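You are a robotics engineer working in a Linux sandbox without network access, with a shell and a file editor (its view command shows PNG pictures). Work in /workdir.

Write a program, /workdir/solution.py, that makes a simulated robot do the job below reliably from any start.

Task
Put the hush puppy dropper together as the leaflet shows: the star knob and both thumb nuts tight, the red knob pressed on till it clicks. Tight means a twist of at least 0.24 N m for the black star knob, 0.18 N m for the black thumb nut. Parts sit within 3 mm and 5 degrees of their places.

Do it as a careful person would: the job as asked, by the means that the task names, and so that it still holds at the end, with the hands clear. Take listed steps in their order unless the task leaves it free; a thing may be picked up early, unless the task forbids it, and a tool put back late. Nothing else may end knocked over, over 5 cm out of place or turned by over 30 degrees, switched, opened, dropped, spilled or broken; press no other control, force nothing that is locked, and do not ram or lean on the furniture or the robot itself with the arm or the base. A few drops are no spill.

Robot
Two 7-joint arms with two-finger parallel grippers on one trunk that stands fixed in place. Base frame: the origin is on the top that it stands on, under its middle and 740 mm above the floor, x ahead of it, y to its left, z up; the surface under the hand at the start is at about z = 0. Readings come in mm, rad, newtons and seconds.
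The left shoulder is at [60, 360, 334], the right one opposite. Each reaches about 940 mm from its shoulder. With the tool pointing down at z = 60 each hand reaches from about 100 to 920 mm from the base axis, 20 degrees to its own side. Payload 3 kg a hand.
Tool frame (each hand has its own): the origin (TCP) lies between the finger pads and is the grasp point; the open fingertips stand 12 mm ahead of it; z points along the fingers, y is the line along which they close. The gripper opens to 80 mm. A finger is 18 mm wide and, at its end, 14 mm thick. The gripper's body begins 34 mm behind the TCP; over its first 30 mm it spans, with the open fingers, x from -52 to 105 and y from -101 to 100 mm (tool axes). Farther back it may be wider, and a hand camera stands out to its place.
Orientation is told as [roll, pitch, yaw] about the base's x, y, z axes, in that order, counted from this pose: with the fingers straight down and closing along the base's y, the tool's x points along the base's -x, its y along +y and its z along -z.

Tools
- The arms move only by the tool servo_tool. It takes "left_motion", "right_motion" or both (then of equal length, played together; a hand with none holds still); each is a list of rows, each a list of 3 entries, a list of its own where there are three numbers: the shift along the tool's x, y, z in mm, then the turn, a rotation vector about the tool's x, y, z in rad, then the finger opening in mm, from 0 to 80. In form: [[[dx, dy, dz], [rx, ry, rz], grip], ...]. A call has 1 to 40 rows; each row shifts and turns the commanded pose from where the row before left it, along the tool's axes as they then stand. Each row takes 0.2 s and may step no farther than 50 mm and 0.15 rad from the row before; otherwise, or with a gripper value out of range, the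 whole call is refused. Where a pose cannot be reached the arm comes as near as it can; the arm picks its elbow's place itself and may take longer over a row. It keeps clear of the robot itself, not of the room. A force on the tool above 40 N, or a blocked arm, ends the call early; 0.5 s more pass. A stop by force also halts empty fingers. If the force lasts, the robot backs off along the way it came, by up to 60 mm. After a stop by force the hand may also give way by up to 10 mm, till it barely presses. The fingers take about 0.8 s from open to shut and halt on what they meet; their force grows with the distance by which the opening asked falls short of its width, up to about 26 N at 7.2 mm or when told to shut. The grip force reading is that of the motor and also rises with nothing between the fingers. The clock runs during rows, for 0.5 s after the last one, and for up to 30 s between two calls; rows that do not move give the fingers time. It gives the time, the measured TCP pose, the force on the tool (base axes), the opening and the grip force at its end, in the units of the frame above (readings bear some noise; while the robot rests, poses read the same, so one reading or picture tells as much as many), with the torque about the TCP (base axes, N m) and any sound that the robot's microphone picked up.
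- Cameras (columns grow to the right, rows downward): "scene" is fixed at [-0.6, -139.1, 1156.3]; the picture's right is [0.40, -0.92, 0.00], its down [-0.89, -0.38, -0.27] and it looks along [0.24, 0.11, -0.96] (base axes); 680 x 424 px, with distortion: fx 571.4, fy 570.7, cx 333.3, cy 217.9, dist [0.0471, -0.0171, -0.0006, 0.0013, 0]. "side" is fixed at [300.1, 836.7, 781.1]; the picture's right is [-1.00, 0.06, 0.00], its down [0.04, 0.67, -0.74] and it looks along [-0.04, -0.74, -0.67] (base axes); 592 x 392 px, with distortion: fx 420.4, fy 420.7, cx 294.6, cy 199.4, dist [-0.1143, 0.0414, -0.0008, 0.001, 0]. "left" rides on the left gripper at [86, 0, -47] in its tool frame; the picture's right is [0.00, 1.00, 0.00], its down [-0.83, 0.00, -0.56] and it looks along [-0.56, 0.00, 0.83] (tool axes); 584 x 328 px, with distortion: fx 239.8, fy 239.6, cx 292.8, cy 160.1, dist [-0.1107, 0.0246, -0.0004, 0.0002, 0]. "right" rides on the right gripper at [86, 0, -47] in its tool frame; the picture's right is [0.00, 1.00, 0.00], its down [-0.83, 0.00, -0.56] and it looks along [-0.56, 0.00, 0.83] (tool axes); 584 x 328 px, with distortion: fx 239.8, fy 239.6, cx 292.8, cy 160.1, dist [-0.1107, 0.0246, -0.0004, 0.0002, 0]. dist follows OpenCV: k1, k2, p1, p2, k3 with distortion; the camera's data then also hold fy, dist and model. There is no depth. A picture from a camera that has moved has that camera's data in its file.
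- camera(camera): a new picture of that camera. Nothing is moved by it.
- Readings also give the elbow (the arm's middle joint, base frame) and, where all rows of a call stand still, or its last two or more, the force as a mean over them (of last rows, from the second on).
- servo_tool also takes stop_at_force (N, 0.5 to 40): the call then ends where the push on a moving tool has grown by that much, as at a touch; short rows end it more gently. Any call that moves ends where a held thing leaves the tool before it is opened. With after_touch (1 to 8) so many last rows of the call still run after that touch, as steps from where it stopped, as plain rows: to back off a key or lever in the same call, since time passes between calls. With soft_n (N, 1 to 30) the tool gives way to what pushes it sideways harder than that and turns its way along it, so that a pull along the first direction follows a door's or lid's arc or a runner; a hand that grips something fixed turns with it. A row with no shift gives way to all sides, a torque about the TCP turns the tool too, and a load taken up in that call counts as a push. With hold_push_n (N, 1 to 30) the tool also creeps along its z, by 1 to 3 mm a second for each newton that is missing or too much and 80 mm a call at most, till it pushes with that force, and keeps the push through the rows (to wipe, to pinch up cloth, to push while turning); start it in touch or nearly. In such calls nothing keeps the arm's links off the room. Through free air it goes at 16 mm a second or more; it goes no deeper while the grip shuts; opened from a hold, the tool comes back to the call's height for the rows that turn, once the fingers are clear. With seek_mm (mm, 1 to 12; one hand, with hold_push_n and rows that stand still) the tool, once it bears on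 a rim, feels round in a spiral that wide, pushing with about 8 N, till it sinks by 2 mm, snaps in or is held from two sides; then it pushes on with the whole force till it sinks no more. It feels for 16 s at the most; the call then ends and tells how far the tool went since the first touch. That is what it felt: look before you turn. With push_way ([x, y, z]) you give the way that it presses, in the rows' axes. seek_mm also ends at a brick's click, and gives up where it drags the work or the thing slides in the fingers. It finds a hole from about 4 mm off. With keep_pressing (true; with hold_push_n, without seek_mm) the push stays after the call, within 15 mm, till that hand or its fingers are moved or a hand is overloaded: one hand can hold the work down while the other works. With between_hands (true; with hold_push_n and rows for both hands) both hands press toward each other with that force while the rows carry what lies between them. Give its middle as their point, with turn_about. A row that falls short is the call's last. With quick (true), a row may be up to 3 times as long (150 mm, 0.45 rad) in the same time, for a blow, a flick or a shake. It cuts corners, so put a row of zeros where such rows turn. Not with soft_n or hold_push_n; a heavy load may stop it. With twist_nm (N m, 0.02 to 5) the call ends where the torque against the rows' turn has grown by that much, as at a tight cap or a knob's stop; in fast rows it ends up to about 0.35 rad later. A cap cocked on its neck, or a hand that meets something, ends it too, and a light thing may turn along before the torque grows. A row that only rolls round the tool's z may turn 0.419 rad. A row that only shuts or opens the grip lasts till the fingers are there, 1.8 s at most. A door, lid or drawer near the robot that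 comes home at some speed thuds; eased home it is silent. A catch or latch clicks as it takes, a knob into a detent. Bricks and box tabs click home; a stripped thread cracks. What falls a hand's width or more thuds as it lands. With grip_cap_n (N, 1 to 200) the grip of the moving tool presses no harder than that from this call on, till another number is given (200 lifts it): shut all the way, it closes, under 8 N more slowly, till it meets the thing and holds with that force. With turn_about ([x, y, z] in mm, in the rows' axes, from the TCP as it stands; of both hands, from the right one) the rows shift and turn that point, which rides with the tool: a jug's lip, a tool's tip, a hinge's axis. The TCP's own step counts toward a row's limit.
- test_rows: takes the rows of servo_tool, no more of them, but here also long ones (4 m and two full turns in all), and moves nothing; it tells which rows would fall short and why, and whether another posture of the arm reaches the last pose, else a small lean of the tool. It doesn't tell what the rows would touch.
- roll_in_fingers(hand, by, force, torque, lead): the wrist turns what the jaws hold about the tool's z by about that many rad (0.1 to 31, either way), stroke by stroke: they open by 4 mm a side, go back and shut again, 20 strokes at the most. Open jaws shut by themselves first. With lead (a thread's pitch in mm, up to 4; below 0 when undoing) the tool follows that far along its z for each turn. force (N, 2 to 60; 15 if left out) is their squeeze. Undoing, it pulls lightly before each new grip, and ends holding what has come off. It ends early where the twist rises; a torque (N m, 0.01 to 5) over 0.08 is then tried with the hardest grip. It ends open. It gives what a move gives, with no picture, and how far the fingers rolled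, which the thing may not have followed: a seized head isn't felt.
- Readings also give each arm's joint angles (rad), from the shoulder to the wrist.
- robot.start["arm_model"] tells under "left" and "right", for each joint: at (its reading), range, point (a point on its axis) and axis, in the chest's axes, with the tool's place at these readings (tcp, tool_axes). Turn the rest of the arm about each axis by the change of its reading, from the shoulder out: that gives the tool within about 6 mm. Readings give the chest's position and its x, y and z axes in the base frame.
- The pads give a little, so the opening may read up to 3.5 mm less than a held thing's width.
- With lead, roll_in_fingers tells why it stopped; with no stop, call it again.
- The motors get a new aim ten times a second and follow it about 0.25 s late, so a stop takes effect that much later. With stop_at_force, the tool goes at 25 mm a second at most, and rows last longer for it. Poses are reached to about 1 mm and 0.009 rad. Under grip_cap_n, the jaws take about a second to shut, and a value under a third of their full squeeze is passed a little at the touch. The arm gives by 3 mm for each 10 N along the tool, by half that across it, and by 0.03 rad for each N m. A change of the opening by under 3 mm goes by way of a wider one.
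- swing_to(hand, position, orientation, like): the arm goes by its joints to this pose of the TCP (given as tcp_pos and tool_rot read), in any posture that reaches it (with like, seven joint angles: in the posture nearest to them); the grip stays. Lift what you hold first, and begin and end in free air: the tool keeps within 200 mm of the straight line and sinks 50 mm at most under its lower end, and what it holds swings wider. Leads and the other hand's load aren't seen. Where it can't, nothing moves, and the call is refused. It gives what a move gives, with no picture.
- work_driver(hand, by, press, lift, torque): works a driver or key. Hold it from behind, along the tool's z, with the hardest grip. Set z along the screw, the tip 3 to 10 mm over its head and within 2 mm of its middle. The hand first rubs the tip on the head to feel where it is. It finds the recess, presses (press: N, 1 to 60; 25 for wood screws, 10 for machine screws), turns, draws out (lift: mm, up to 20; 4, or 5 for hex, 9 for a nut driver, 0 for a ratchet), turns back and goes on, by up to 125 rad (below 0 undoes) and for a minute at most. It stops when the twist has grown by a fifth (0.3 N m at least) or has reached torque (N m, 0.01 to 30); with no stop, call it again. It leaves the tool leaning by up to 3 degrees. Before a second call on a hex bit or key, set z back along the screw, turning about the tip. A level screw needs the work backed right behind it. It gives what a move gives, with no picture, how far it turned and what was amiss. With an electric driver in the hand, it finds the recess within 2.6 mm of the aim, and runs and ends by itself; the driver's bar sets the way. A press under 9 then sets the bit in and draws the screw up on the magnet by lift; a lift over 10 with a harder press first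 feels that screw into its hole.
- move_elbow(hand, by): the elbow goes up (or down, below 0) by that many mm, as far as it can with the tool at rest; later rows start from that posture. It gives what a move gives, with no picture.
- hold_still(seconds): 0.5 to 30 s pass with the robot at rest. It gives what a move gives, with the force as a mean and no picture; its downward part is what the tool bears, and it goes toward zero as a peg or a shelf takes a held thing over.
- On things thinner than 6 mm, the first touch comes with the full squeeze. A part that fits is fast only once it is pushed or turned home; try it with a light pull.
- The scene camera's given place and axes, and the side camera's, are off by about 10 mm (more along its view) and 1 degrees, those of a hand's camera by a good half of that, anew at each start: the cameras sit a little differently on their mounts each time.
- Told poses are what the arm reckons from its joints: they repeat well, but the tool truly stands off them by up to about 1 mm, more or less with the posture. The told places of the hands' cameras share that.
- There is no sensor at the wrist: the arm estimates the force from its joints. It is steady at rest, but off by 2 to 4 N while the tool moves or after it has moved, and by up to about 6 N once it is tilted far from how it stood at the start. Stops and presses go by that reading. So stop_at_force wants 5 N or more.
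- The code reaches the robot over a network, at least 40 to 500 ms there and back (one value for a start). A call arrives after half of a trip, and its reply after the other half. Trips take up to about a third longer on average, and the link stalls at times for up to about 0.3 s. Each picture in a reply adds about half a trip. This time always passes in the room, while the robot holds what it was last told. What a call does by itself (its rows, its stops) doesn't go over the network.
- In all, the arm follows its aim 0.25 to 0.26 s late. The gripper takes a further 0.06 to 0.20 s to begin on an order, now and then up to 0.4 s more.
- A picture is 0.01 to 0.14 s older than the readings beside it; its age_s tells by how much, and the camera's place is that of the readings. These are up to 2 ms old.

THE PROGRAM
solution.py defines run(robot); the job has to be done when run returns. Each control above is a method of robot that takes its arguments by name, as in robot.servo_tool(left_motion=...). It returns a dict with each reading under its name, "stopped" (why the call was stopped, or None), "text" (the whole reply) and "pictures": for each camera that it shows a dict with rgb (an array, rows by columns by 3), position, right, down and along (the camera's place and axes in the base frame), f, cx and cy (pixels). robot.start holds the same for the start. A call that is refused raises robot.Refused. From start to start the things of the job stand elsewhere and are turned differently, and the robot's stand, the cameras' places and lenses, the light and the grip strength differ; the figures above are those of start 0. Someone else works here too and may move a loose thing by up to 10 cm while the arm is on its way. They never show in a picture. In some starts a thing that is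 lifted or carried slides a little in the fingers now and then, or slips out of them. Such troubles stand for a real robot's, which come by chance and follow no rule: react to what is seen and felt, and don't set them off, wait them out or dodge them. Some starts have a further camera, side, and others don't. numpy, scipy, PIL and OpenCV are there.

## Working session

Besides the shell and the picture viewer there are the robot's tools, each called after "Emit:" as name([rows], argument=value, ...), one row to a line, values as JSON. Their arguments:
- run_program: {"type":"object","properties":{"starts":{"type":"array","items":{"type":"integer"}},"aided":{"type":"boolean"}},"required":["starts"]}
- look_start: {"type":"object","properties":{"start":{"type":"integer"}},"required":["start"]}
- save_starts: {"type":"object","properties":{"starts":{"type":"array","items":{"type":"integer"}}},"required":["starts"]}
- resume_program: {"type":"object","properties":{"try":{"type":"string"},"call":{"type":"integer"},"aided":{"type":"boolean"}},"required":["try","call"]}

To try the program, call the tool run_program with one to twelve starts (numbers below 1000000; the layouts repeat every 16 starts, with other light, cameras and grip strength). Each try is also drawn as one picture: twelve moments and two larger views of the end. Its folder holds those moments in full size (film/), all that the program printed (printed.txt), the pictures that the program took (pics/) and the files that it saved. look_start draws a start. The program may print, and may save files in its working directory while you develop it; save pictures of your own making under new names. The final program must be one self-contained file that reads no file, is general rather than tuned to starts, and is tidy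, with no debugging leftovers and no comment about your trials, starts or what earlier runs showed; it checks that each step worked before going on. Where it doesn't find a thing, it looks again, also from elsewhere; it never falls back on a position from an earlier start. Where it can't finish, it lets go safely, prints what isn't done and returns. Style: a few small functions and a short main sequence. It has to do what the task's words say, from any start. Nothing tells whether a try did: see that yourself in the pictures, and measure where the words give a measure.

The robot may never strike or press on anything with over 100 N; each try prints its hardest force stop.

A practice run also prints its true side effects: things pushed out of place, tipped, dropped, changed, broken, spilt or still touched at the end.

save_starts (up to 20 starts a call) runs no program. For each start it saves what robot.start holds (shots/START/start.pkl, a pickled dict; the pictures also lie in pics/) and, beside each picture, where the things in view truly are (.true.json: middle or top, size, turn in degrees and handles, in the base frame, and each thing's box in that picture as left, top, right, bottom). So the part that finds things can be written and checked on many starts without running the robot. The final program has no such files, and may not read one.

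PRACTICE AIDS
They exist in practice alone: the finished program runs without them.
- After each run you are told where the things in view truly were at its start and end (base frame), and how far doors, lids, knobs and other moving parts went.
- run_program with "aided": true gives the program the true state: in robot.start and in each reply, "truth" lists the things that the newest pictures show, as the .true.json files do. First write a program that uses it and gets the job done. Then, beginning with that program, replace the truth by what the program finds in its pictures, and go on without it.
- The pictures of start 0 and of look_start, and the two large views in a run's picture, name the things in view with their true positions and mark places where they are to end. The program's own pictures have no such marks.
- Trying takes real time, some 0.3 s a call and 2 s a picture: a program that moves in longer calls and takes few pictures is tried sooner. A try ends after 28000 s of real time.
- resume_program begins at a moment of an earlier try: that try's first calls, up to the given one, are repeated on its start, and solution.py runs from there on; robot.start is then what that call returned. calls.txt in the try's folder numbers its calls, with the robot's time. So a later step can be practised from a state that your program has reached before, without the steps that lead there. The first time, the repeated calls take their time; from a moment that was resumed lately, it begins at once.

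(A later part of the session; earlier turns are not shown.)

```bash
cd /workdir; cat > dev/S <<'E'
#!/bin/bash
# dev/S NNN : setbacks of a batch
cd /workdir; grep -e Setback -e Stopped -e assembled -e "passed its limit" -e blocked -e Traceback -e "not parked" -e "left out" runs/$1_*/log.txt | sed "s/runs\/$1_start//; s/\/log.txt//; s/Setback with the //" | cut -c1-${2:-130}
E
chmod +x dev/S; dev/S 025; grep "Q offset" runs/025*/log.txt | cut -c15-120; dev/L 025_start51 2 | grep -v cruise | head -24; dev/L 025_start52 7 | grep -v cruise | head -30
```

```text
32:[268 428] star knob: the fingers missed the star knob
32:[1219 1845] The dropper is assembled.
39:[451 801] STOP servo_tool stopped in row 12 (right hand): the force on the tool passed its limit at 40 N (the readings are from
39:[451 801] ring: the ring slipped out of the fingers
39:[1253 2209] The dropper is assembled.
44:[611 853] plunger: the plunger slipped out of the fingers
44:[1312 1895] The dropper is assembled.
46:[197 280] arm: the arm is out of reach
46:[1216 1698] The dropper is assembled.
47:[1342 1926] The dropper is assembled.
49:[1208 1679] The dropper is assembled.
50:[240 393] STOP servo_tool stopped in row 10 (right hand): the arm was blocked; the commanded pose is now the measured one
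50:[240 393] star knob: the right hand was stopped (stopped in row 10 (right hand): the arm was blocked; the commanded pose is now
50:[513 803] ring: the ring slipped out of the fingers
50:[1323 2057] The dropper is assembled.
51:[322 522] star knob: the star knob is not to be seen
51:[428 718] star knob: the star knob is not to be seen
51:[528 900] star knob: the star knob is not to be seen
51:[625 1072] star knob: the star knob is not to be seen
51:[728 1261] star knob: the star knob is not to be seen
51:[828 1440] star knob: the star knob is not to be seen
51:[922 1606] star knob: the star knob is not to be seen
51:[1025 1788] star knob: the star knob is not to be seen
51:[1025 1788] Stopped, as the star knob could not be fitted. Not done: star knob, nozzle, ring, hopper, plunger, spring, bridge, 
52:[812 1198] spring: the fingers met something on their way to the spring
52:[1009 1561] spring: the spring does not go in
52:[1134 1814] spring: the spring does not go in
52:[1269 2062] Stopped, as the spring could not be fitted. Not done: spring, bridge, thumb nut, thumb nut, red knob.
56:[485 661] ring: the fingers missed the ring
56:[1263 1710] The dropper is assembled.
32/log.txt:[1133 1722] Q offset -1.3 | arm -0.0 nozzle -0.4 hopper -0.4 yaw -1.0 bridge -0.4
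39/log.txt:[1167 2065] Q offset 0.6 | arm -0.0 nozzle 0.6 hopper -0.3 yaw -1.0 bridge -0.3
44/log.txt:[1212 1768] Q offset 1.6 | arm -0.0 nozzle 0.8 hopper 0.6 yaw -1.0 bridge -0.4
44/log.txt:[1230 1790] Q offset 0.3 | arm -0.0 nozzle -0.1 hopper -0.4 yaw -1.0 bridge -1.3
46/log.txt:[1130 1585] Q offset -0.9 | arm 0.0 nozzle -0.4 hopper -0.4 yaw 1.0 bridge -1.4
47/log.txt:[1261 1824] Q offset -0.6 | arm 1.0 nozzle 1.4 hopper 0.4 yaw -0.0 bridge 0.4
49/log.txt:[1086 1524] Q offset -2.9 | arm -1.0 nozzle -1.0 hopper -1.0 yaw -1.0 bridge -2.0
49/log.txt:[1104 1547] Q offset -2.2 | arm -1.0 nozzle 0.0 hopper -1.0 yaw 1.0 bridge -1.0
49/log.txt:[1122 1568] Q offset -2.2 | arm 0.0 nozzle 0.0 hopper -1.0 yaw 1.0 bridge -1.0
50/log.txt:[1224 1919] Q offset -1.3 | arm 0.0 nozzle 0.2 hopper -0.8 yaw 0.0 bridge -0.8
50/log.txt:[1242 1942] Q offset -0.7 | arm 0.0 nozzle 0.2 hopper 0.2 yaw 1.0 bridge -0.8
56/log.txt:[1177 1595] Q offset -0.3 | arm -1.0 nozzle 0.8 hopper -0.2 yaw -0.0 bridge -1.2
[227 370] ===== 2 star knob
[322 522] found bridge 0.82 at [310.5 -34.9 15.6] lean 0.0 | err [0.5 0.1 -0.4] tilt 0
[322 522] found hopper 0.64 at [299. 557.2 8.7] lean 0.0 | err [-0. 0.2 0.2] tilt 0
[322 522] found ring 0.77 at [360.7 -29.4 16.1] lean 0.0 | err [0.7 0.6 -0.4] tilt 0
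[322 522] found plunger 0.64 at [445. 50.3 9.8] lean 0.0 | err [-0. 0.3 1.8] tilt 0
[322 522] found red knob 0.85 at [161.3 15.5 -0.4] lean 0.0 | err [-0.7 0.5 -0.8] tilt 0
[322 522] found nozzle 0.68 at [245. 279.3 0.4] lean 0.0 | err [0. 0.3 0.4] tilt 0
[322 522] found thumb nut 0.86 at [103.2 4. -1.] lean 0.0 | err [0.2 -0. -1.] tilt 0
[322 522] found thumb nut 0.32 at [90.6 287.9 12.6] lean 127.4 | err [-8.3 280.1 1.3] tilt 0
[322 522] found star knob 0.18 at [561.2 679.7 30.1] lean 155.4 | err [268.8 912.9 3.4] tilt 0
[322 522] found spring 0.29 at [50.7 276.9 2.9] lean 49.3 | err [-89. 174. -2.5] tilt 0
[322 522] Setback with the star knob: the star knob is not to be seen
[428 718] found bridge 0.82 at [310.5 -35.2 15.3] lean 0.0 | err [0.5 -0.2 -0.7] tilt 0
[428 718] found hopper 0.65 at [298.7 557.1 9.3] lean 0.0 | err [-0.3 0.1 0.8] tilt 0
[428 718] found ring 0.74 at [360. -29.7 16.4] lean 0.0 | err [-0. 0.3 -0.1] tilt 0
[428 718] found plunger 0.62 at [445. 50.1 9.6] lean 0.0 | err [0. 0.1 1.6] tilt 0
[428 718] found red knob 0.85 at [161.4 15.3 0.4] lean 0.0 | err [-0.6 0.3 -0.] tilt 0
[428 718] found nozzle 0.70 at [245.1 279.3 -0.3] lean 0.0 | err [0.1 0.3 -0.3] tilt 0
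[428 718] found thumb nut 0.84 at [103.7 3.7 -0.1] lean 0.0 | err [0.7 -0.3 -0.1] tilt 0
[428 718] found thumb nut 0.35 at [307. 708.9 6.] lean 63.7 | err [201.4 710.6 2.1] tilt 0
[428 718] found star knob 0.26 at [552.2 682. 30.7] lean 114.4 | err [259.1 908.3 10.9] tilt 0
[428 718] found spring 0.73 at [152. 102.5 -0.8] lean 0.0 | err [0. -0.5 -0.6] tilt 0
[428 718] Setback with the star knob: the star knob is not to be seen
[528 900] found bridge 0.81 at [310.3 -34.9 15.4] lean 0.0 | err [0.3 0.1 -0.6] tilt 0
[702 1027] ===== 7 spring
[702 1027] choose spring left total 20.7 STAGED fitter right 1.3 tilt 90 world 1 [0. 14. 16.]
[728 1072] seen spring 0.59 [-2.82 0.98 2.54] at [458.7 -205. 9.7] lean 90.0 | err [-2.1 -0.8 0.7] tilt 90
[728 1072] choose spring left total 15.9 STAGED fitter right 1.3 tilt 90 world 17 [0. 14. 16.]
[745 1094] seen spring 0.59 [-0.46 0.26 -0.98] at [460.1 -204.7 8.8] lean 90.0 | err [-2.5 -0.5 -0.2] tilt 90
[745 1094] choose spring left total 16.5 STAGED fitter right 1.3 tilt 90 world 4 [0. 14. 16.]
[762 1115] seen spring 0.58 [0.37 -0.14 0.67] at [459.4 -204.9 9.4] lean 90.0 | err [-2.2 -0.7 0.4] tilt 90
[767 1123] gripped 32.0 44.0 [-0.6 2. 2.1]
[770 1126] load [-1.61 -0.02 0.03] [0. -9.93 0.] 0.20 -> 0.68 at [460.8 -205.3 59.4] lean 90.0 | err [-0.8 -0.1 0.4] tilt 89
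[770 1126] put down 9.078051462206286 [375. -131.5 18.] 89.99999999999999
[778 1140] load [-0.01 -0.04 -0.03] [0.01 -0.02 -0.] 0.26 -> 0.29 at [374.7 -131.5 68.] lean 89.8 | err [-0.4 -0.3 0.] tilt 89
[782 1148] choose spring right total 4.1 direct fitter right 1.3 tilt 45 world 45 [0. 6. 33.]
[808 1192] seen spring 0.50 [1.53 1.24 -5.41] at [376.3 -96.9 13.] lean 90.0 | err [2.5 -3.1 -4.] tilt 90
[812 1198] Setback with the spring: the fingers met something on their way to the spring
[814 1202] choose spring left total 15.7 STAGED fitter right 1.3 tilt 90 world 0 [0. 9. 27.]
[840 1248] seen spring 0.68 [-2.51 3.7 4.53] at [373.2 -93.2 17.5] lean 90.0 | err [-0. -0.4 0.5] tilt 90
[840 1248] choose spring left total 15.5 STAGED fitter right 1.3 tilt 90 world 4 [0. 5. 16.]
[861 1287] seen spring 0.59 [0.19 0.19 -0.16] at [373.2 -93. 17.4] lean 90.0 | err [0.1 -0.2 0.4] tilt 90
[866 1294] gripped 32.2 43.7 [-0.3 0.7 3.3]
[869 1297] load [0.01 0. 0.04] [-0. -0. 0.] 0.31 -> 0.33 at [373.4 -92.8 67.3] lean 90.0 | err [0.3 0. 0.3] tilt 90
[869 1297] put down 9.55984954298076 [406.75 -50.71 18.] 89.99999999999999
[877 1312] load [0. 0. 0.01] [-0. -0. 0.] 0.22 -> 0.22 at [406.8 -51.1 68.1] lean 90.0 | err [-0.1 -0.1 0.1] tilt 90
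[881 1320] choose spring left total 14.4 STAGED fitter right 1.3 tilt 90 world 0 [0. 5. 16.]
[902 1360] seen spring 0.58 [-0.29 0.5 0.15] at [422.6 -78.5 17.7] lean 90.0 | err [-0.4 -0.4 0.7] tilt 90
[907 1368] gripped 32.2 43.9 [-0.7 1.2 1.6]
[910 1371] load [-0.01 0. -0.04] [0. -0. -0.] 0.23 -> 0.26 at [422.2 -78.3 67.] lean 90.0 | err [-0.8 -0.2 0.] tilt 90
[910 1371] put down 8.495897396355948 [373.25 -114.29 18.] 89.99999999999999
[918 1386] load [-0.01 0. -0.03] [0. -0. -0.] 0.43 -> 0.44 at [373.6 -114.4 68.3] lean 89.9 | err [-0.5 -0.3 0.4] tilt 90
[922 1394] choose spring right total 4.4 direct fitter right 1.3 tilt 45 world 45 [0. 6. 33.]
[948 1438] seen spring 0.59 [0.26 1.49 -3.39] at [357. -84.3 14.5] lean 90.0 | err [-0.7 1.8 -2.5] tilt 90
```

```bash
cd /workdir && wc -l src/* && cat src/10_head* src/30_views* src/40_find*
```

```text
   90 src/10_head.py
  149 src/20_shapes.py
  251 src/30_views.py
  146 src/40_find.py
  312 src/50_arm.py
  346 src/60_plan.py
  447 src/70_work.py
 1741 total
"""Assembles the hush puppy dropper in the order of its leaflet.

The hand cameras are calibrated on a survey of the table. Parts are found by fitting
their shapes to the pictures, and are measured again before each grasp, in the hand
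and once seated. Lengths are in mm, angles in rad, poses are 4 x 4 matrices.
"""
from collections import namedtuple
from functools import cache, cached_property
from itertools import combinations, product

import cv2
import numpy as np
from scipy import ndimage
from scipy.optimize import least_squares
from scipy.spatial import cKDTree
from scipy.spatial.distance import cdist
from scipy.spatial.transform import Rotation
from scipy.special import expit

X, Y, Z = np.eye(3)
DOWN = np.diag([-1.0, 1.0, -1.0, 1.0])
norm = np.linalg.norm


class Setback(Exception):
    """An action did not have the intended result."""


class Refusal(Setback):
    """The robot did not take an order."""


# ---------------------------------------------------------------- geometry

def frame(axes, origin):
    axes, origin = np.asarray(axes, float), np.asarray(origin, float)
    pose = np.zeros(np.broadcast_shapes(axes.shape[:-2], origin.shape[:-1]) + (4, 4))
    pose[..., :3, :3], pose[..., :3, 3], pose[..., 3, 3] = axes, origin, 1
    return pose


def shift(offset):
    return frame(np.eye(3), offset)


def turn(vector, about=(0, 0, 0)):
    axes = Rotation.from_rotvec(vector).as_matrix()
    return frame(axes, about - axes @ about)


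def turn_vector(pose):
    return Rotation.from_matrix(pose[..., :3, :3]).as_rotvec()


def inverse(pose):
    return np.linalg.inv(pose)


def apply(pose, points):
    return np.asarray(points) @ pose[:3, :3].T + pose[:3, 3]


def unit(vectors):
    return vectors / np.maximum(norm(vectors, axis=-1, keepdims=True), 1e-9)


def angles(count):
    return np.arange(count) * 2 * np.pi / count


def lean(pose):
    """The angle between a pose's z axis and the vertical."""
    return np.arccos(np.clip(pose[..., 2, 2], -1, 1))


def between(start, end, fractions):
    """Poses on the straight way from start to end."""
    fractions = np.asarray(fractions)[..., None]
    poses = start @ turn(fractions * turn_vector(inverse(start) @ end))
    poses[..., :3, 3] += fractions * (end[:3, 3] - start[:3, 3])
    return poses


def steps(start, end, length, angle):
    """The way from start to end, cut into steps of at most this length and angle."""
    change = inverse(start) @ end
    count = int(max(norm(change[:3, 3]) / length, norm(turn_vector(change)) / angle)) + 1
    return between(start, end, np.arange(1, count + 1) / count)



class Part:
    """A thing of a known kind at a pose."""

    def __init__(self, kind, pose):
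        self.kind, self.shape, self.pose = kind, SHAPES[kind], pose

    @property
    def centre(self):
        return apply(self.pose, self.shape.centre)

    @property
    def skin(self):
        return apply(self.pose, self.shape.skin)

    def moved(self, change):
        return Part(self.kind, change @ self.pose)

    def hides(self, points, eye):
        back = inverse(self.pose)
        return self.shape.hides(apply(back, points + 3 * unit(eye - points)), apply(back, eye))


def move(parts, change):
    for part in parts:
        part.pose = change @ part.pose


# ---------------------------------------------------------------- pictures

MOUNT = frame([[0, -0.8273, -0.5618], [1, 0, 0], [0, -0.5618, 0.8273]], [86, 0, -47])


def sample(image, pixels):
    """An image's values at (..., 2) pixel positions; zero outside of it."""
    count = pixels.size // 2
    where = np.zeros((count // 64 + 1, 64, 2), np.float32)
    where.reshape(-1, 2)[:count] = pixels.reshape(-1, 2)
    values = cv2.remap(image, where, None, cv2.INTER_LINEAR).reshape(where.size // 2, -1)
    return values[:count].reshape(pixels.shape[:-1] + image.shape[2:])


class View:
    """A hand camera's picture, with the tool pose, finger opening and load with which it was taken."""

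    def __init__(self, picture, tool, opening, mount, load=None):
        self.picture, self.tool, self.opening, self.load = picture, tool, opening, load
        self.rgb = np.asarray(picture["rgb"], np.uint8)
        self.pose = tool @ mount
        self.eye = self.pose[:3, 3]
        self.focal = np.array([picture["f"], picture.get("fy", picture["f"])])
        self.middle = np.array([picture["cx"], picture["cy"]])
        self.distortion = picture.get("dist", [0] * 5)

    def _distort(self, plane):
        k1, k2, p1, p2, k3 = self.distortion
        x, y = plane[..., 0], plane[..., 1]
        square = np.minimum(x * x + y * y, 4)
        scale = 1 + square * (k1 + square * (k2 + square * k3)) + 2 * (p1 * y + p2 * x)
        return np.stack([x * scale + p2 * square, y * scale + p1 * square], -1)

    def project(self, points):
        local = (points - self.eye) @ self.pose[:3, :3]
        plane = np.clip(local[..., :2] / np.maximum(local[..., 2:], 1e-3), -9, 9)
        return self._distort(plane) * self.focal + self.middle

    def rays(self, pixels):
        """The pixels' directions in the camera's axes."""
        plane = wanted = (pixels - self.middle) / self.focal
        for _ in range(12):
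            plane = plane + wanted - self._distort(plane)
        return np.column_stack([plane, np.ones(len(plane))])

    def cover(self, *clouds):
        """A mask of the convex outlines of point clouds."""
        mask = np.zeros(self.rgb.shape[:2], np.uint8)
        for cloud in clouds:
            cv2.fillConvexPoly(mask, cv2.convexHull(self.project(cloud).round().astype(np.int32)), 1)
        return mask

    @cached_property
    def clear(self):
        """1 where the picture is not taken up by the hand's own fingers or its load."""
        finger, sides = SHAPES["finger"].skin, () if self.opening is None else (1, -1)
        slices = [(finger[abs(finger[:, 2] - z) < 9] + self.opening / 2 * Y) * (1, side, 1)
                  for z in range(-35, 15, 8) for side in sides] + ([self.load.skin] if self.load else [])
        return np.pad(1 - self.cover(*[apply(self.tool, cloud) for cloud in slices])[3:-3, 3:-3], 3)

    @cached_property
    def slopes(self):
        """The colour gradients along columns and rows, relative to the local brightness."""
        smooth = cv2.GaussianBlur(self.rgb.astype(np.float32), (0, 0), 0.7)
        level = cv2.GaussianBlur(smooth.mean(2), (0, 0), 4)[..., None] + 30
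        return [cv2.Scharr(smooth, -1, *order, scale=1 / 32) / level for order in ((1, 0), (0, 1))]

    @cached_property
    def colours(self):
        """How far each pixel (0 to 255) has each colour, judged against the wood of the table."""
        r, g, b = np.log(cv2.GaussianBlur(self.rgb.astype(np.float32), (0, 0), 0.8) + 12).transpose(2, 0, 1)
        wooden = (abs(r - b - 0.45) < 0.2) & (r - g < 0.35) & (r > np.percentile(r, 30))
        warmth, level = np.median(np.append((r - b)[wooden], 0.4)), np.percentile(r, 70)
        red, teal, yellow = expit((r - g - 0.47) / 0.04), expit((g - r - 0.14) / 0.03), expit((g - b - 0.5) / 0.05)
        warm, dark = expit((r - b - 0.65 * warmth) / 0.025), expit((level - g - 0.62) / 0.1)
        plain = (1 - red) * (1 - teal)
        ground = plain * warm * expit((g - level + 1) / 0.1)
        shares = {"red": red, "teal": teal, "yellow": plain * yellow, "ground": ground,
                  "steel": (plain - ground) * expit((r - b + 0.15) / 0.025),
                  "white": plain * (1 - warm) * (1 - dark), "black": plain * dark * (1 - yellow)}
        return {name: (255 * share).astype(np.uint8) for name, share in shares.items()}

    @cached_property
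    def edge_maps(self):
        """Nearness (0 to 255) to an edge, for eight directions, stacked one above the other."""
        maps, (du, dv) = [], self.slopes
        for nu, nv in circle(1, angles(16)[:8]).astype(np.float32):
            strength = np.maximum(norm(du * nu + dv * nv, axis=-1) - norm(du * nv - dv * nu, axis=-1), 0)
            distinct = (255 * strength ** 2 / (strength ** 2 + 0.07 ** 2)).astype(np.uint8)
            maps.append(cv2.GaussianBlur(cv2.dilate(distinct, np.ones((3, 3))), (0, 0), 1.2) * self.clear)
        return np.vstack(maps)

    def sees(self, points):
        return sample(self.clear, self.project(points)) > 0

    def contrast(self, pixels, normals):
        """The strength of edges that run across the normals at these pixels."""
        du, dv = (sample(slope, pixels) for slope in self.slopes)
        nu, nv = normals[..., :1], normals[..., 1:]
        return np.maximum(norm(du * nu + dv * nv, axis=-1) - norm(du * nv - dv * nu, axis=-1), 0)

    def outline(self, part, others=(), most=500):
        """A part's visible edges: points, pixels, normals in the picture and weights."""
        middle, extent, first, second, beside = part.shape.edges
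        eye = apply(inverse(part.pose), self.eye)
        facing = [((eye - middle) * face).sum(1) > 0 for face in (first, second)]
        rim = facing[0] != facing[1]
        keep = np.flatnonzero(rim | facing[0] & ((first * second).sum(1) < 0.8))
        keep = keep[::len(keep) // most + 1]
        keep = keep[~part.shape.hides(beside[keep], eye)]
        for other in others:
            if other is not part:
                keep = keep[~other.hides(apply(part.pose, middle[keep]), self.eye)]
        keep = keep[self.sees(apply(part.pose, middle[keep]))]
        points = apply(part.pose, middle[keep])
        pixels = self.project(points)
        along = 10 * (self.project(apply(part.pose, middle[keep] + extent[keep] / 10)) - pixels)
        weights = np.minimum(norm(along, axis=1), 4) * np.where(rim[keep], 1, 0.5)
        return points, pixels, unit(along)[:, ::-1] * (1, -1), weights

    def nearest_edges(self, pixels, normals, reach):
        """How far along the normals the picture's edges lie, and how distinct they are (0 to 1)."""
        offsets = np.arange(-reach - 0.5, reach + 0.6, 0.5)
        profile = self.contrast(pixels[:, None] + offsets[:, None] * normals[:, None], normals[:, None])
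        before, here, after = profile[:, :-2], profile[:, 1:-1], profile[:, 2:]
        places = offsets[1:-1] + 0.25 * (after - before) / np.maximum(2 * here - before - after, 1e-6)
        distinct = here ** 2 / (here ** 2 + 0.05 ** 2) * (here >= before) * (here > after)
        best = np.arange(len(pixels)), (distinct * here ** 0.3 / (1 + (2 * places / reach) ** 2)).argmax(1)
        return np.clip(places[best], -reach, reach), distinct[best]


# ---------------------------------------------------------------- measuring

def edge_equations(parts, views, others, pivot, reach):
    """For each visible edge piece: its pixel motion per shift and turn, its miss, distinctness and weight."""
    rows = [np.zeros((0, 9))]
    for view, part in product(views, parts):
        points, pixels, normals, weights = view.outline(part, [*parts, *others])
        if len(points):
            motion = ((view.project(points[:, None] + 0.1 * np.eye(3)) - pixels[:, None]) * normals[:, None]).sum(2) * 10
            rows.append(np.column_stack([motion, np.cross(points - pivot, motion),
                                         *view.nearest_edges(pixels, normals, reach), weights]))
    rows = np.concatenate(rows)
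    return rows[:, :6], *rows[:, 6:].T


def fit(parts, views, slack, others=(), reaches=(6, 4, 3, 2, 2), pivot=None):
    """The rigid motion that lays the parts' edges on those in the pictures.

    slack gives the expected size of the shifts along, and the turns about, the base axes.
    """
    pivot, total, change = parts[-1].centre if pivot is None else pivot, np.zeros(6), np.eye(4)
    stiffness = np.diag(20 / np.square(slack))
    for reach in reaches:
        motion, miss, distinct, weight = edge_equations(
            [part.moved(change) for part in parts], views, others, pivot + total[:3], reach)
        step = np.zeros(6)
        for scale in (0.6, 0.4, 0.3, 0.25, 0.25):
            trusted = motion.T * distinct * weight / (1 + ((miss - motion @ step) / (scale * reach)) ** 2)
            step = np.linalg.solve(trusted @ motion + stiffness, trusted @ miss - stiffness @ total)
        change = shift(step[:3]) @ turn(step[3:], pivot + total[:3]) @ change
        total += step
    return change


def support(parts, views, others=()):
    """The share of the parts' visible edges that the pictures confirm."""
    _, miss, distinct, weight = edge_equations(parts, views, others, 0, 2)
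    return (weight * distinct / (1 + (miss / 1.2) ** 4)).sum() / (weight.sum() + 10)


def matched_rays(views):
    """Features that two views share: the views' indices and the rays in both."""
    sift, found = cv2.SIFT_create(contrastThreshold=0.015, enable_precise_upscale=True), []
    for view in views:
        spots, traits = sift.detectAndCompute(view.rgb, cv2.erode(view.clear, np.ones((25, 25))))
        found.append((view.rays(np.reshape([spot.pt for spot in spots], (-1, 2))), traits))
    matches = [(i, j, found[i][0][best.queryIdx], found[j][0][best.trainIdx])
               for i, j in combinations(range(len(views)), 2) if min(len(found[i][0]), len(found[j][0])) > 1
               for best, runner_up in cv2.BFMatcher().knnMatch(found[i][1], found[j][1], k=2)
               if best.distance < 0.8 * runner_up.distance]
    return [np.array(column) for column in zip(*matches)]


def landmarks(views):
    """Points on patterned surfaces, where matched rays meet in clusters."""
    first, second, *rays = matched_rays(views)
    poses = np.array([view.pose for view in views])
    a, b = (unit(np.einsum("nij,nj->ni", poses[index, :3, :3], ray)) for index, ray in zip((first, second), rays))
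    base, normal = poses[second, :3, 3] - poses[first, :3, 3], np.cross(a, b)
    points = poses[first, :3, 3] + a * ((np.cross(base, b) * normal).sum(1) / ((normal ** 2).sum(1) + 1e-9))[:, None]
    points = points[(abs((base * unit(normal)).sum(1)) < 2) & (norm(normal, axis=1) > 0.15)]
    return points[cKDTree(points).query(points, 4)[0][:, -1] < 15]


def calibrate(views):
    """The camera's pose on the hand for which matched rays meet and the open pads are in their places."""
    first, second, first_rays, second_rays = matched_rays(views)
    tools = np.array([view.tool for view in views])

    def misses(mount, keep=slice(None)):
        one, two = tools[first[keep]] @ mount, tools[second[keep]] @ mount
        a = np.einsum("nij,nj->ni", one[:, :3, :3], first_rays[keep])
        b = np.einsum("nij,nj->ni", two[:, :3, :3], second_rays[keep])
        planes = np.cross(one[:, :3, 3] - two[:, :3, 3], [a, b])
        return views[0].focal[0] * (planes[0] * b).sum(1) / np.sqrt((planes ** 2).sum((0, 2)) + 1)

    def improved(mount, gate, may_shift):
        def changed(change):
            return shift(may_shift * change[:3]) @ turn(change[3:] / 1000) @ mount

        keep = abs(misses(mount)) < gate
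        return changed(least_squares(lambda change: misses(changed(change), keep), np.zeros(6),
                                     loss="cauchy", f_scale=gate / 4).x)

    mount = MOUNT
    for gate in (15, 4, 1.5):
        mount = improved(mount, gate, True)
    in_hand = [View(view.picture, np.eye(4), None, mount) for view in views]
    offset = fit([Part("pads", np.eye(4))], in_hand, (9, 9, 9, 1e-4, 1e-4, 1e-4), reaches=(12, 8, 5, 3, 2))
    print("pads", offset[:3, 3], len(first))  # dev
    return improved(improved(inverse(offset) @ mount, 4, False), 1.5, False)


# ---------------------------------------------------------------- finding

CELL = 5
TABLE = np.stack(np.meshgrid(np.arange(20, 700, CELL), np.arange(-640, 760, CELL), 0.0, indexing="ij"), -1)[:, :, 0]
FREE = (15, 15, 15, 0.5, 0.5, 0.5)
LEVEL = (15, 15, 15, 1e-4, 1e-4, 0.5)


def attitudes(leans, headings, spins=1):
    """Orientations: spun about the own axis, leant over by these degrees, and headed all round."""
    return [turn(Z * heading) @ turn(X * np.radians(degrees)) @ turn(Z * spin / 2)
            for degrees, heading, spin in product(leans, angles(headings), angles(spins))]


TUMBLED = attitudes([0, 180], 1) + attitudes([30, 150], 8) + attitudes([60, 90, 120], 14)

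# A kind's colour, the height and size of its patch from above, the likeness of a sure match, its ways of resting.
Look = namedtuple("Look", "colour height size sure rests")
LOOKS = {
    "stand": Look("teal", 15, 45, 0.55, attitudes([0], 60)),
    "bridge": Look("teal", 18, 12, 0.7, attitudes([0], 72)[:36] + attitudes([90], 72)[:36]),
    "arm": Look("white", 20, 18, 0.6, attitudes([0, 168], 60)),
    "hopper": Look("steel", 70, 28, 0.5, attitudes([0], 48)[:24] + attitudes([62], 36) + attitudes([180], 48)[:24]),
    "ring": Look("red", 14, 15, 0.62, attitudes([0], 1) + attitudes([30], 8)),
    "plunger": Look("red", 26, 9, 0.5, attitudes([0], 1) + attitudes([75, 93], 48)),
    "red knob": Look("red", 24, 10, 0.72, TUMBLED),
    "cup": Look("white", 22, 18, 0.72, TUMBLED),
    "nozzle": Look("white", 34, 14, 0.6, TUMBLED),
    "thumb nut": Look("black", 13, 8, 0.76, TUMBLED),
    "star knob": Look("black", 22, 11, 0.66, TUMBLED),
    "spring": Look("steel", 20, 6, 0.68, attitudes([0], 1) + attitudes([60], 14) + attitudes([90], 24)[:12]),
}


def top_view(views, colour, height, hidden_by=()):
    """The mean share of a colour over the table at this height."""
    total, count = np.zeros((2,) + TABLE.shape[:2])
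    for view in views:
        pixels, shown = view.project(TABLE + height * Z), view.clear * (1 - view.cover(*hidden_by))
        total += sample(view.colours[colour] * shown, pixels) / 255
        count += sample(shown, pixels)
    return total / (count + 0.3)


def likely_spots(kind, views, known, count=8):
    """Places where a patch of the kind's colour and size lies amid bare table."""
    colour, height, size = LOOKS[kind][:3]
    share, bare = top_view(views, colour, height), top_view(views, "ground", 4) > 0.6
    xx, xy, yy = (ndimage.gaussian_filter(share, size / CELL, order, mode="nearest") for order in ((2, 0), 1, (0, 2)))
    patches = -(xx + yy + np.hypot(xx - yy, 2 * xy)) * (size / CELL) ** 2
    patches *= ndimage.gaussian_filter(1.0 * bare, (20 + size) / CELL, mode="constant")
    peaks = (patches == ndimage.maximum_filter(patches, 5)) & (patches > 0.001)
    spots = TABLE[peaks][np.argsort(-patches[peaks])] + height * Z
    for part in known:
        spots = spots[cKDTree(part.skin[:, :2]).query(spots[:, :2])[0] > 6]
    return spots[:count]


def rough_match(part, views):
    """The part shifted to where its edges and colour match the pictures best, with a score."""
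    probes, best = [], np.zeros(3)
    for view in views:
        _, pixels, normals, weights = view.outline(part, most=100)
        if len(pixels):
            pick = np.searchsorted(weights.cumsum(), np.linspace(0.01, 0.99, 50) * weights.sum())
            layer = np.round(np.arctan2(normals[pick, 1], normals[pick, 0]) * 8 / np.pi) % 8
            probes.append((view, pixels[pick] + np.outer(layer, (0, len(view.rgb))),
                           view.project(apply(part.pose, part.shape.skin[:25]))))
    for span, heights in ((np.linspace(-0.9, 0.9, 9 + 2 * int(part.shape.radius / 14)) * part.shape.radius, [8]),
                          (np.linspace(-5, 5, 5), [-8, 0, 8])):
        shifts = best + np.stack(np.meshgrid(span, span, heights), -1).reshape(-1, 3)
        scores = np.zeros(len(shifts))
        for view, edges, inside in probes:
            slide = view.project(part.centre + shifts) - view.project(part.centre)
            scores += sample(view.edge_maps, edges[:, None] + slide).mean(0)
            scores += sample(view.colours[LOOKS[part.kind].colour], inside[:, None] + slide).mean(0) / 2
        best = shifts[scores.argmax()]
    return scores.max(), part.moved(shift(best))


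def isolation(part, views):
    """The share of bare table in a band round the part's outline."""
    shares = [np.zeros(1)]
    for view in views:
        inner, outer = (cv2.dilate(view.cover(part.skin), np.ones((size, size))) for size in (7, 17))
        shares.append(view.colours["ground"][(outer - inner) * view.clear > 0] / 255)
    return np.concatenate(shares).mean()


def likeness(part, views, others=()):
    """How well the pictures show this part at this pose, by edges and colour (0 to 1)."""
    points, shares = part.skin[:150], [np.zeros(10)]
    if part.kind == "plunger":
        points = apply(part.pose, part.shape.skin[abs(part.shape.skin[:, 2] - 26) < 7])
    for view in views:
        shown = view.sees(points)
        for other in others:
            if other is not part:
                shown &= ~other.hides(points, view.eye)
        shares.append(sample(view.colours[LOOKS[part.kind].colour], view.project(points))[shown] / 255)
    edges = support([part], views, others)
    if part.kind == "spring":
        # It mirrors the wood, so its outline is faint on the bare table; lying alone there counts for it instead.
        edges += np.interp(isolation(part, views), (0.65, 0.85), (0, 0.2))
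    return edges * min(0.3 + 1.4 * np.concatenate(shares).mean(), 1)


def settle(part, views, others=(), reaches=(6, 4, 3, 2, 2)):
    """The part fitted to the pictures; exactly upright or flat unless they clearly show a lean."""
    part = part.moved(fit([part], views, FREE, others, reaches))
    skew = (lean(part.pose) + np.pi / 4) % (np.pi / 2) - np.pi / 4
    if abs(skew) > 0.3:
        return part
    level = part.moved(turn(unit(np.cross(part.pose[:3, 2], Z)) * skew, part.centre))
    level = level.moved(fit([level], views, LEVEL, others, (3, 2)))
    return level if support([level], views, others) > support([part], views, others) - 0.06 else part


def overlap(part, others):
    return any(other.shape.contains(apply(inverse(other.pose), part.skin)).mean() > 0.15
               or part.shape.contains(apply(inverse(part.pose), other.skin)).mean() > 0.15 for other in others)


def match(kind, spot, rests, views, known):
    """Poses near a spot that a part of this kind could have, each with its likeness."""
    views = sorted((view for view in views if view.sees(spot[None])[0]), key=lambda view: norm(view.eye - spot))[:6]
    others = [part for part in known if norm(part.centre - spot) < part.shape.radius + SHAPES[kind].radius + 20]
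    guesses = []
    for part in [Part(kind, rest) for rest in rests if len(views) > 1]:
        patch = apply(part.pose, 26 * Z) if kind == "plunger" else part.centre
        guesses.append(rough_match(part.moved(shift([*(spot - patch)[:2], -part.skin[:, 2].min()])), views[:4]))
    fits = [settle(part, views, others) for _, part in sorted(guesses, key=lambda guess: -guess[0])[:1 + len(rests) // 25]]
    return [(likeness(part, views, others) + 0.03 * (lean(part.pose) < 0.01), part) for part in fits
            if -5 < part.skin[:, 2].min() < 25 and not overlap(part, others)]


def find(kind, views, known):
    """What may be a part of this kind, besides the known ones: likeness and part, the best first."""
    spots, matches = likely_spots(kind, views, known), []
    for upright, spot in product((True, False), spots):
        matches += match(kind, spot, [rest for rest in LOOKS[kind].rests if (lean(rest) < 0.01) == upright], views, known)
        if any(score > LOOKS[kind].sure for score, _ in matches):
            break
    return sorted(matches, key=lambda found: -found[0])
```

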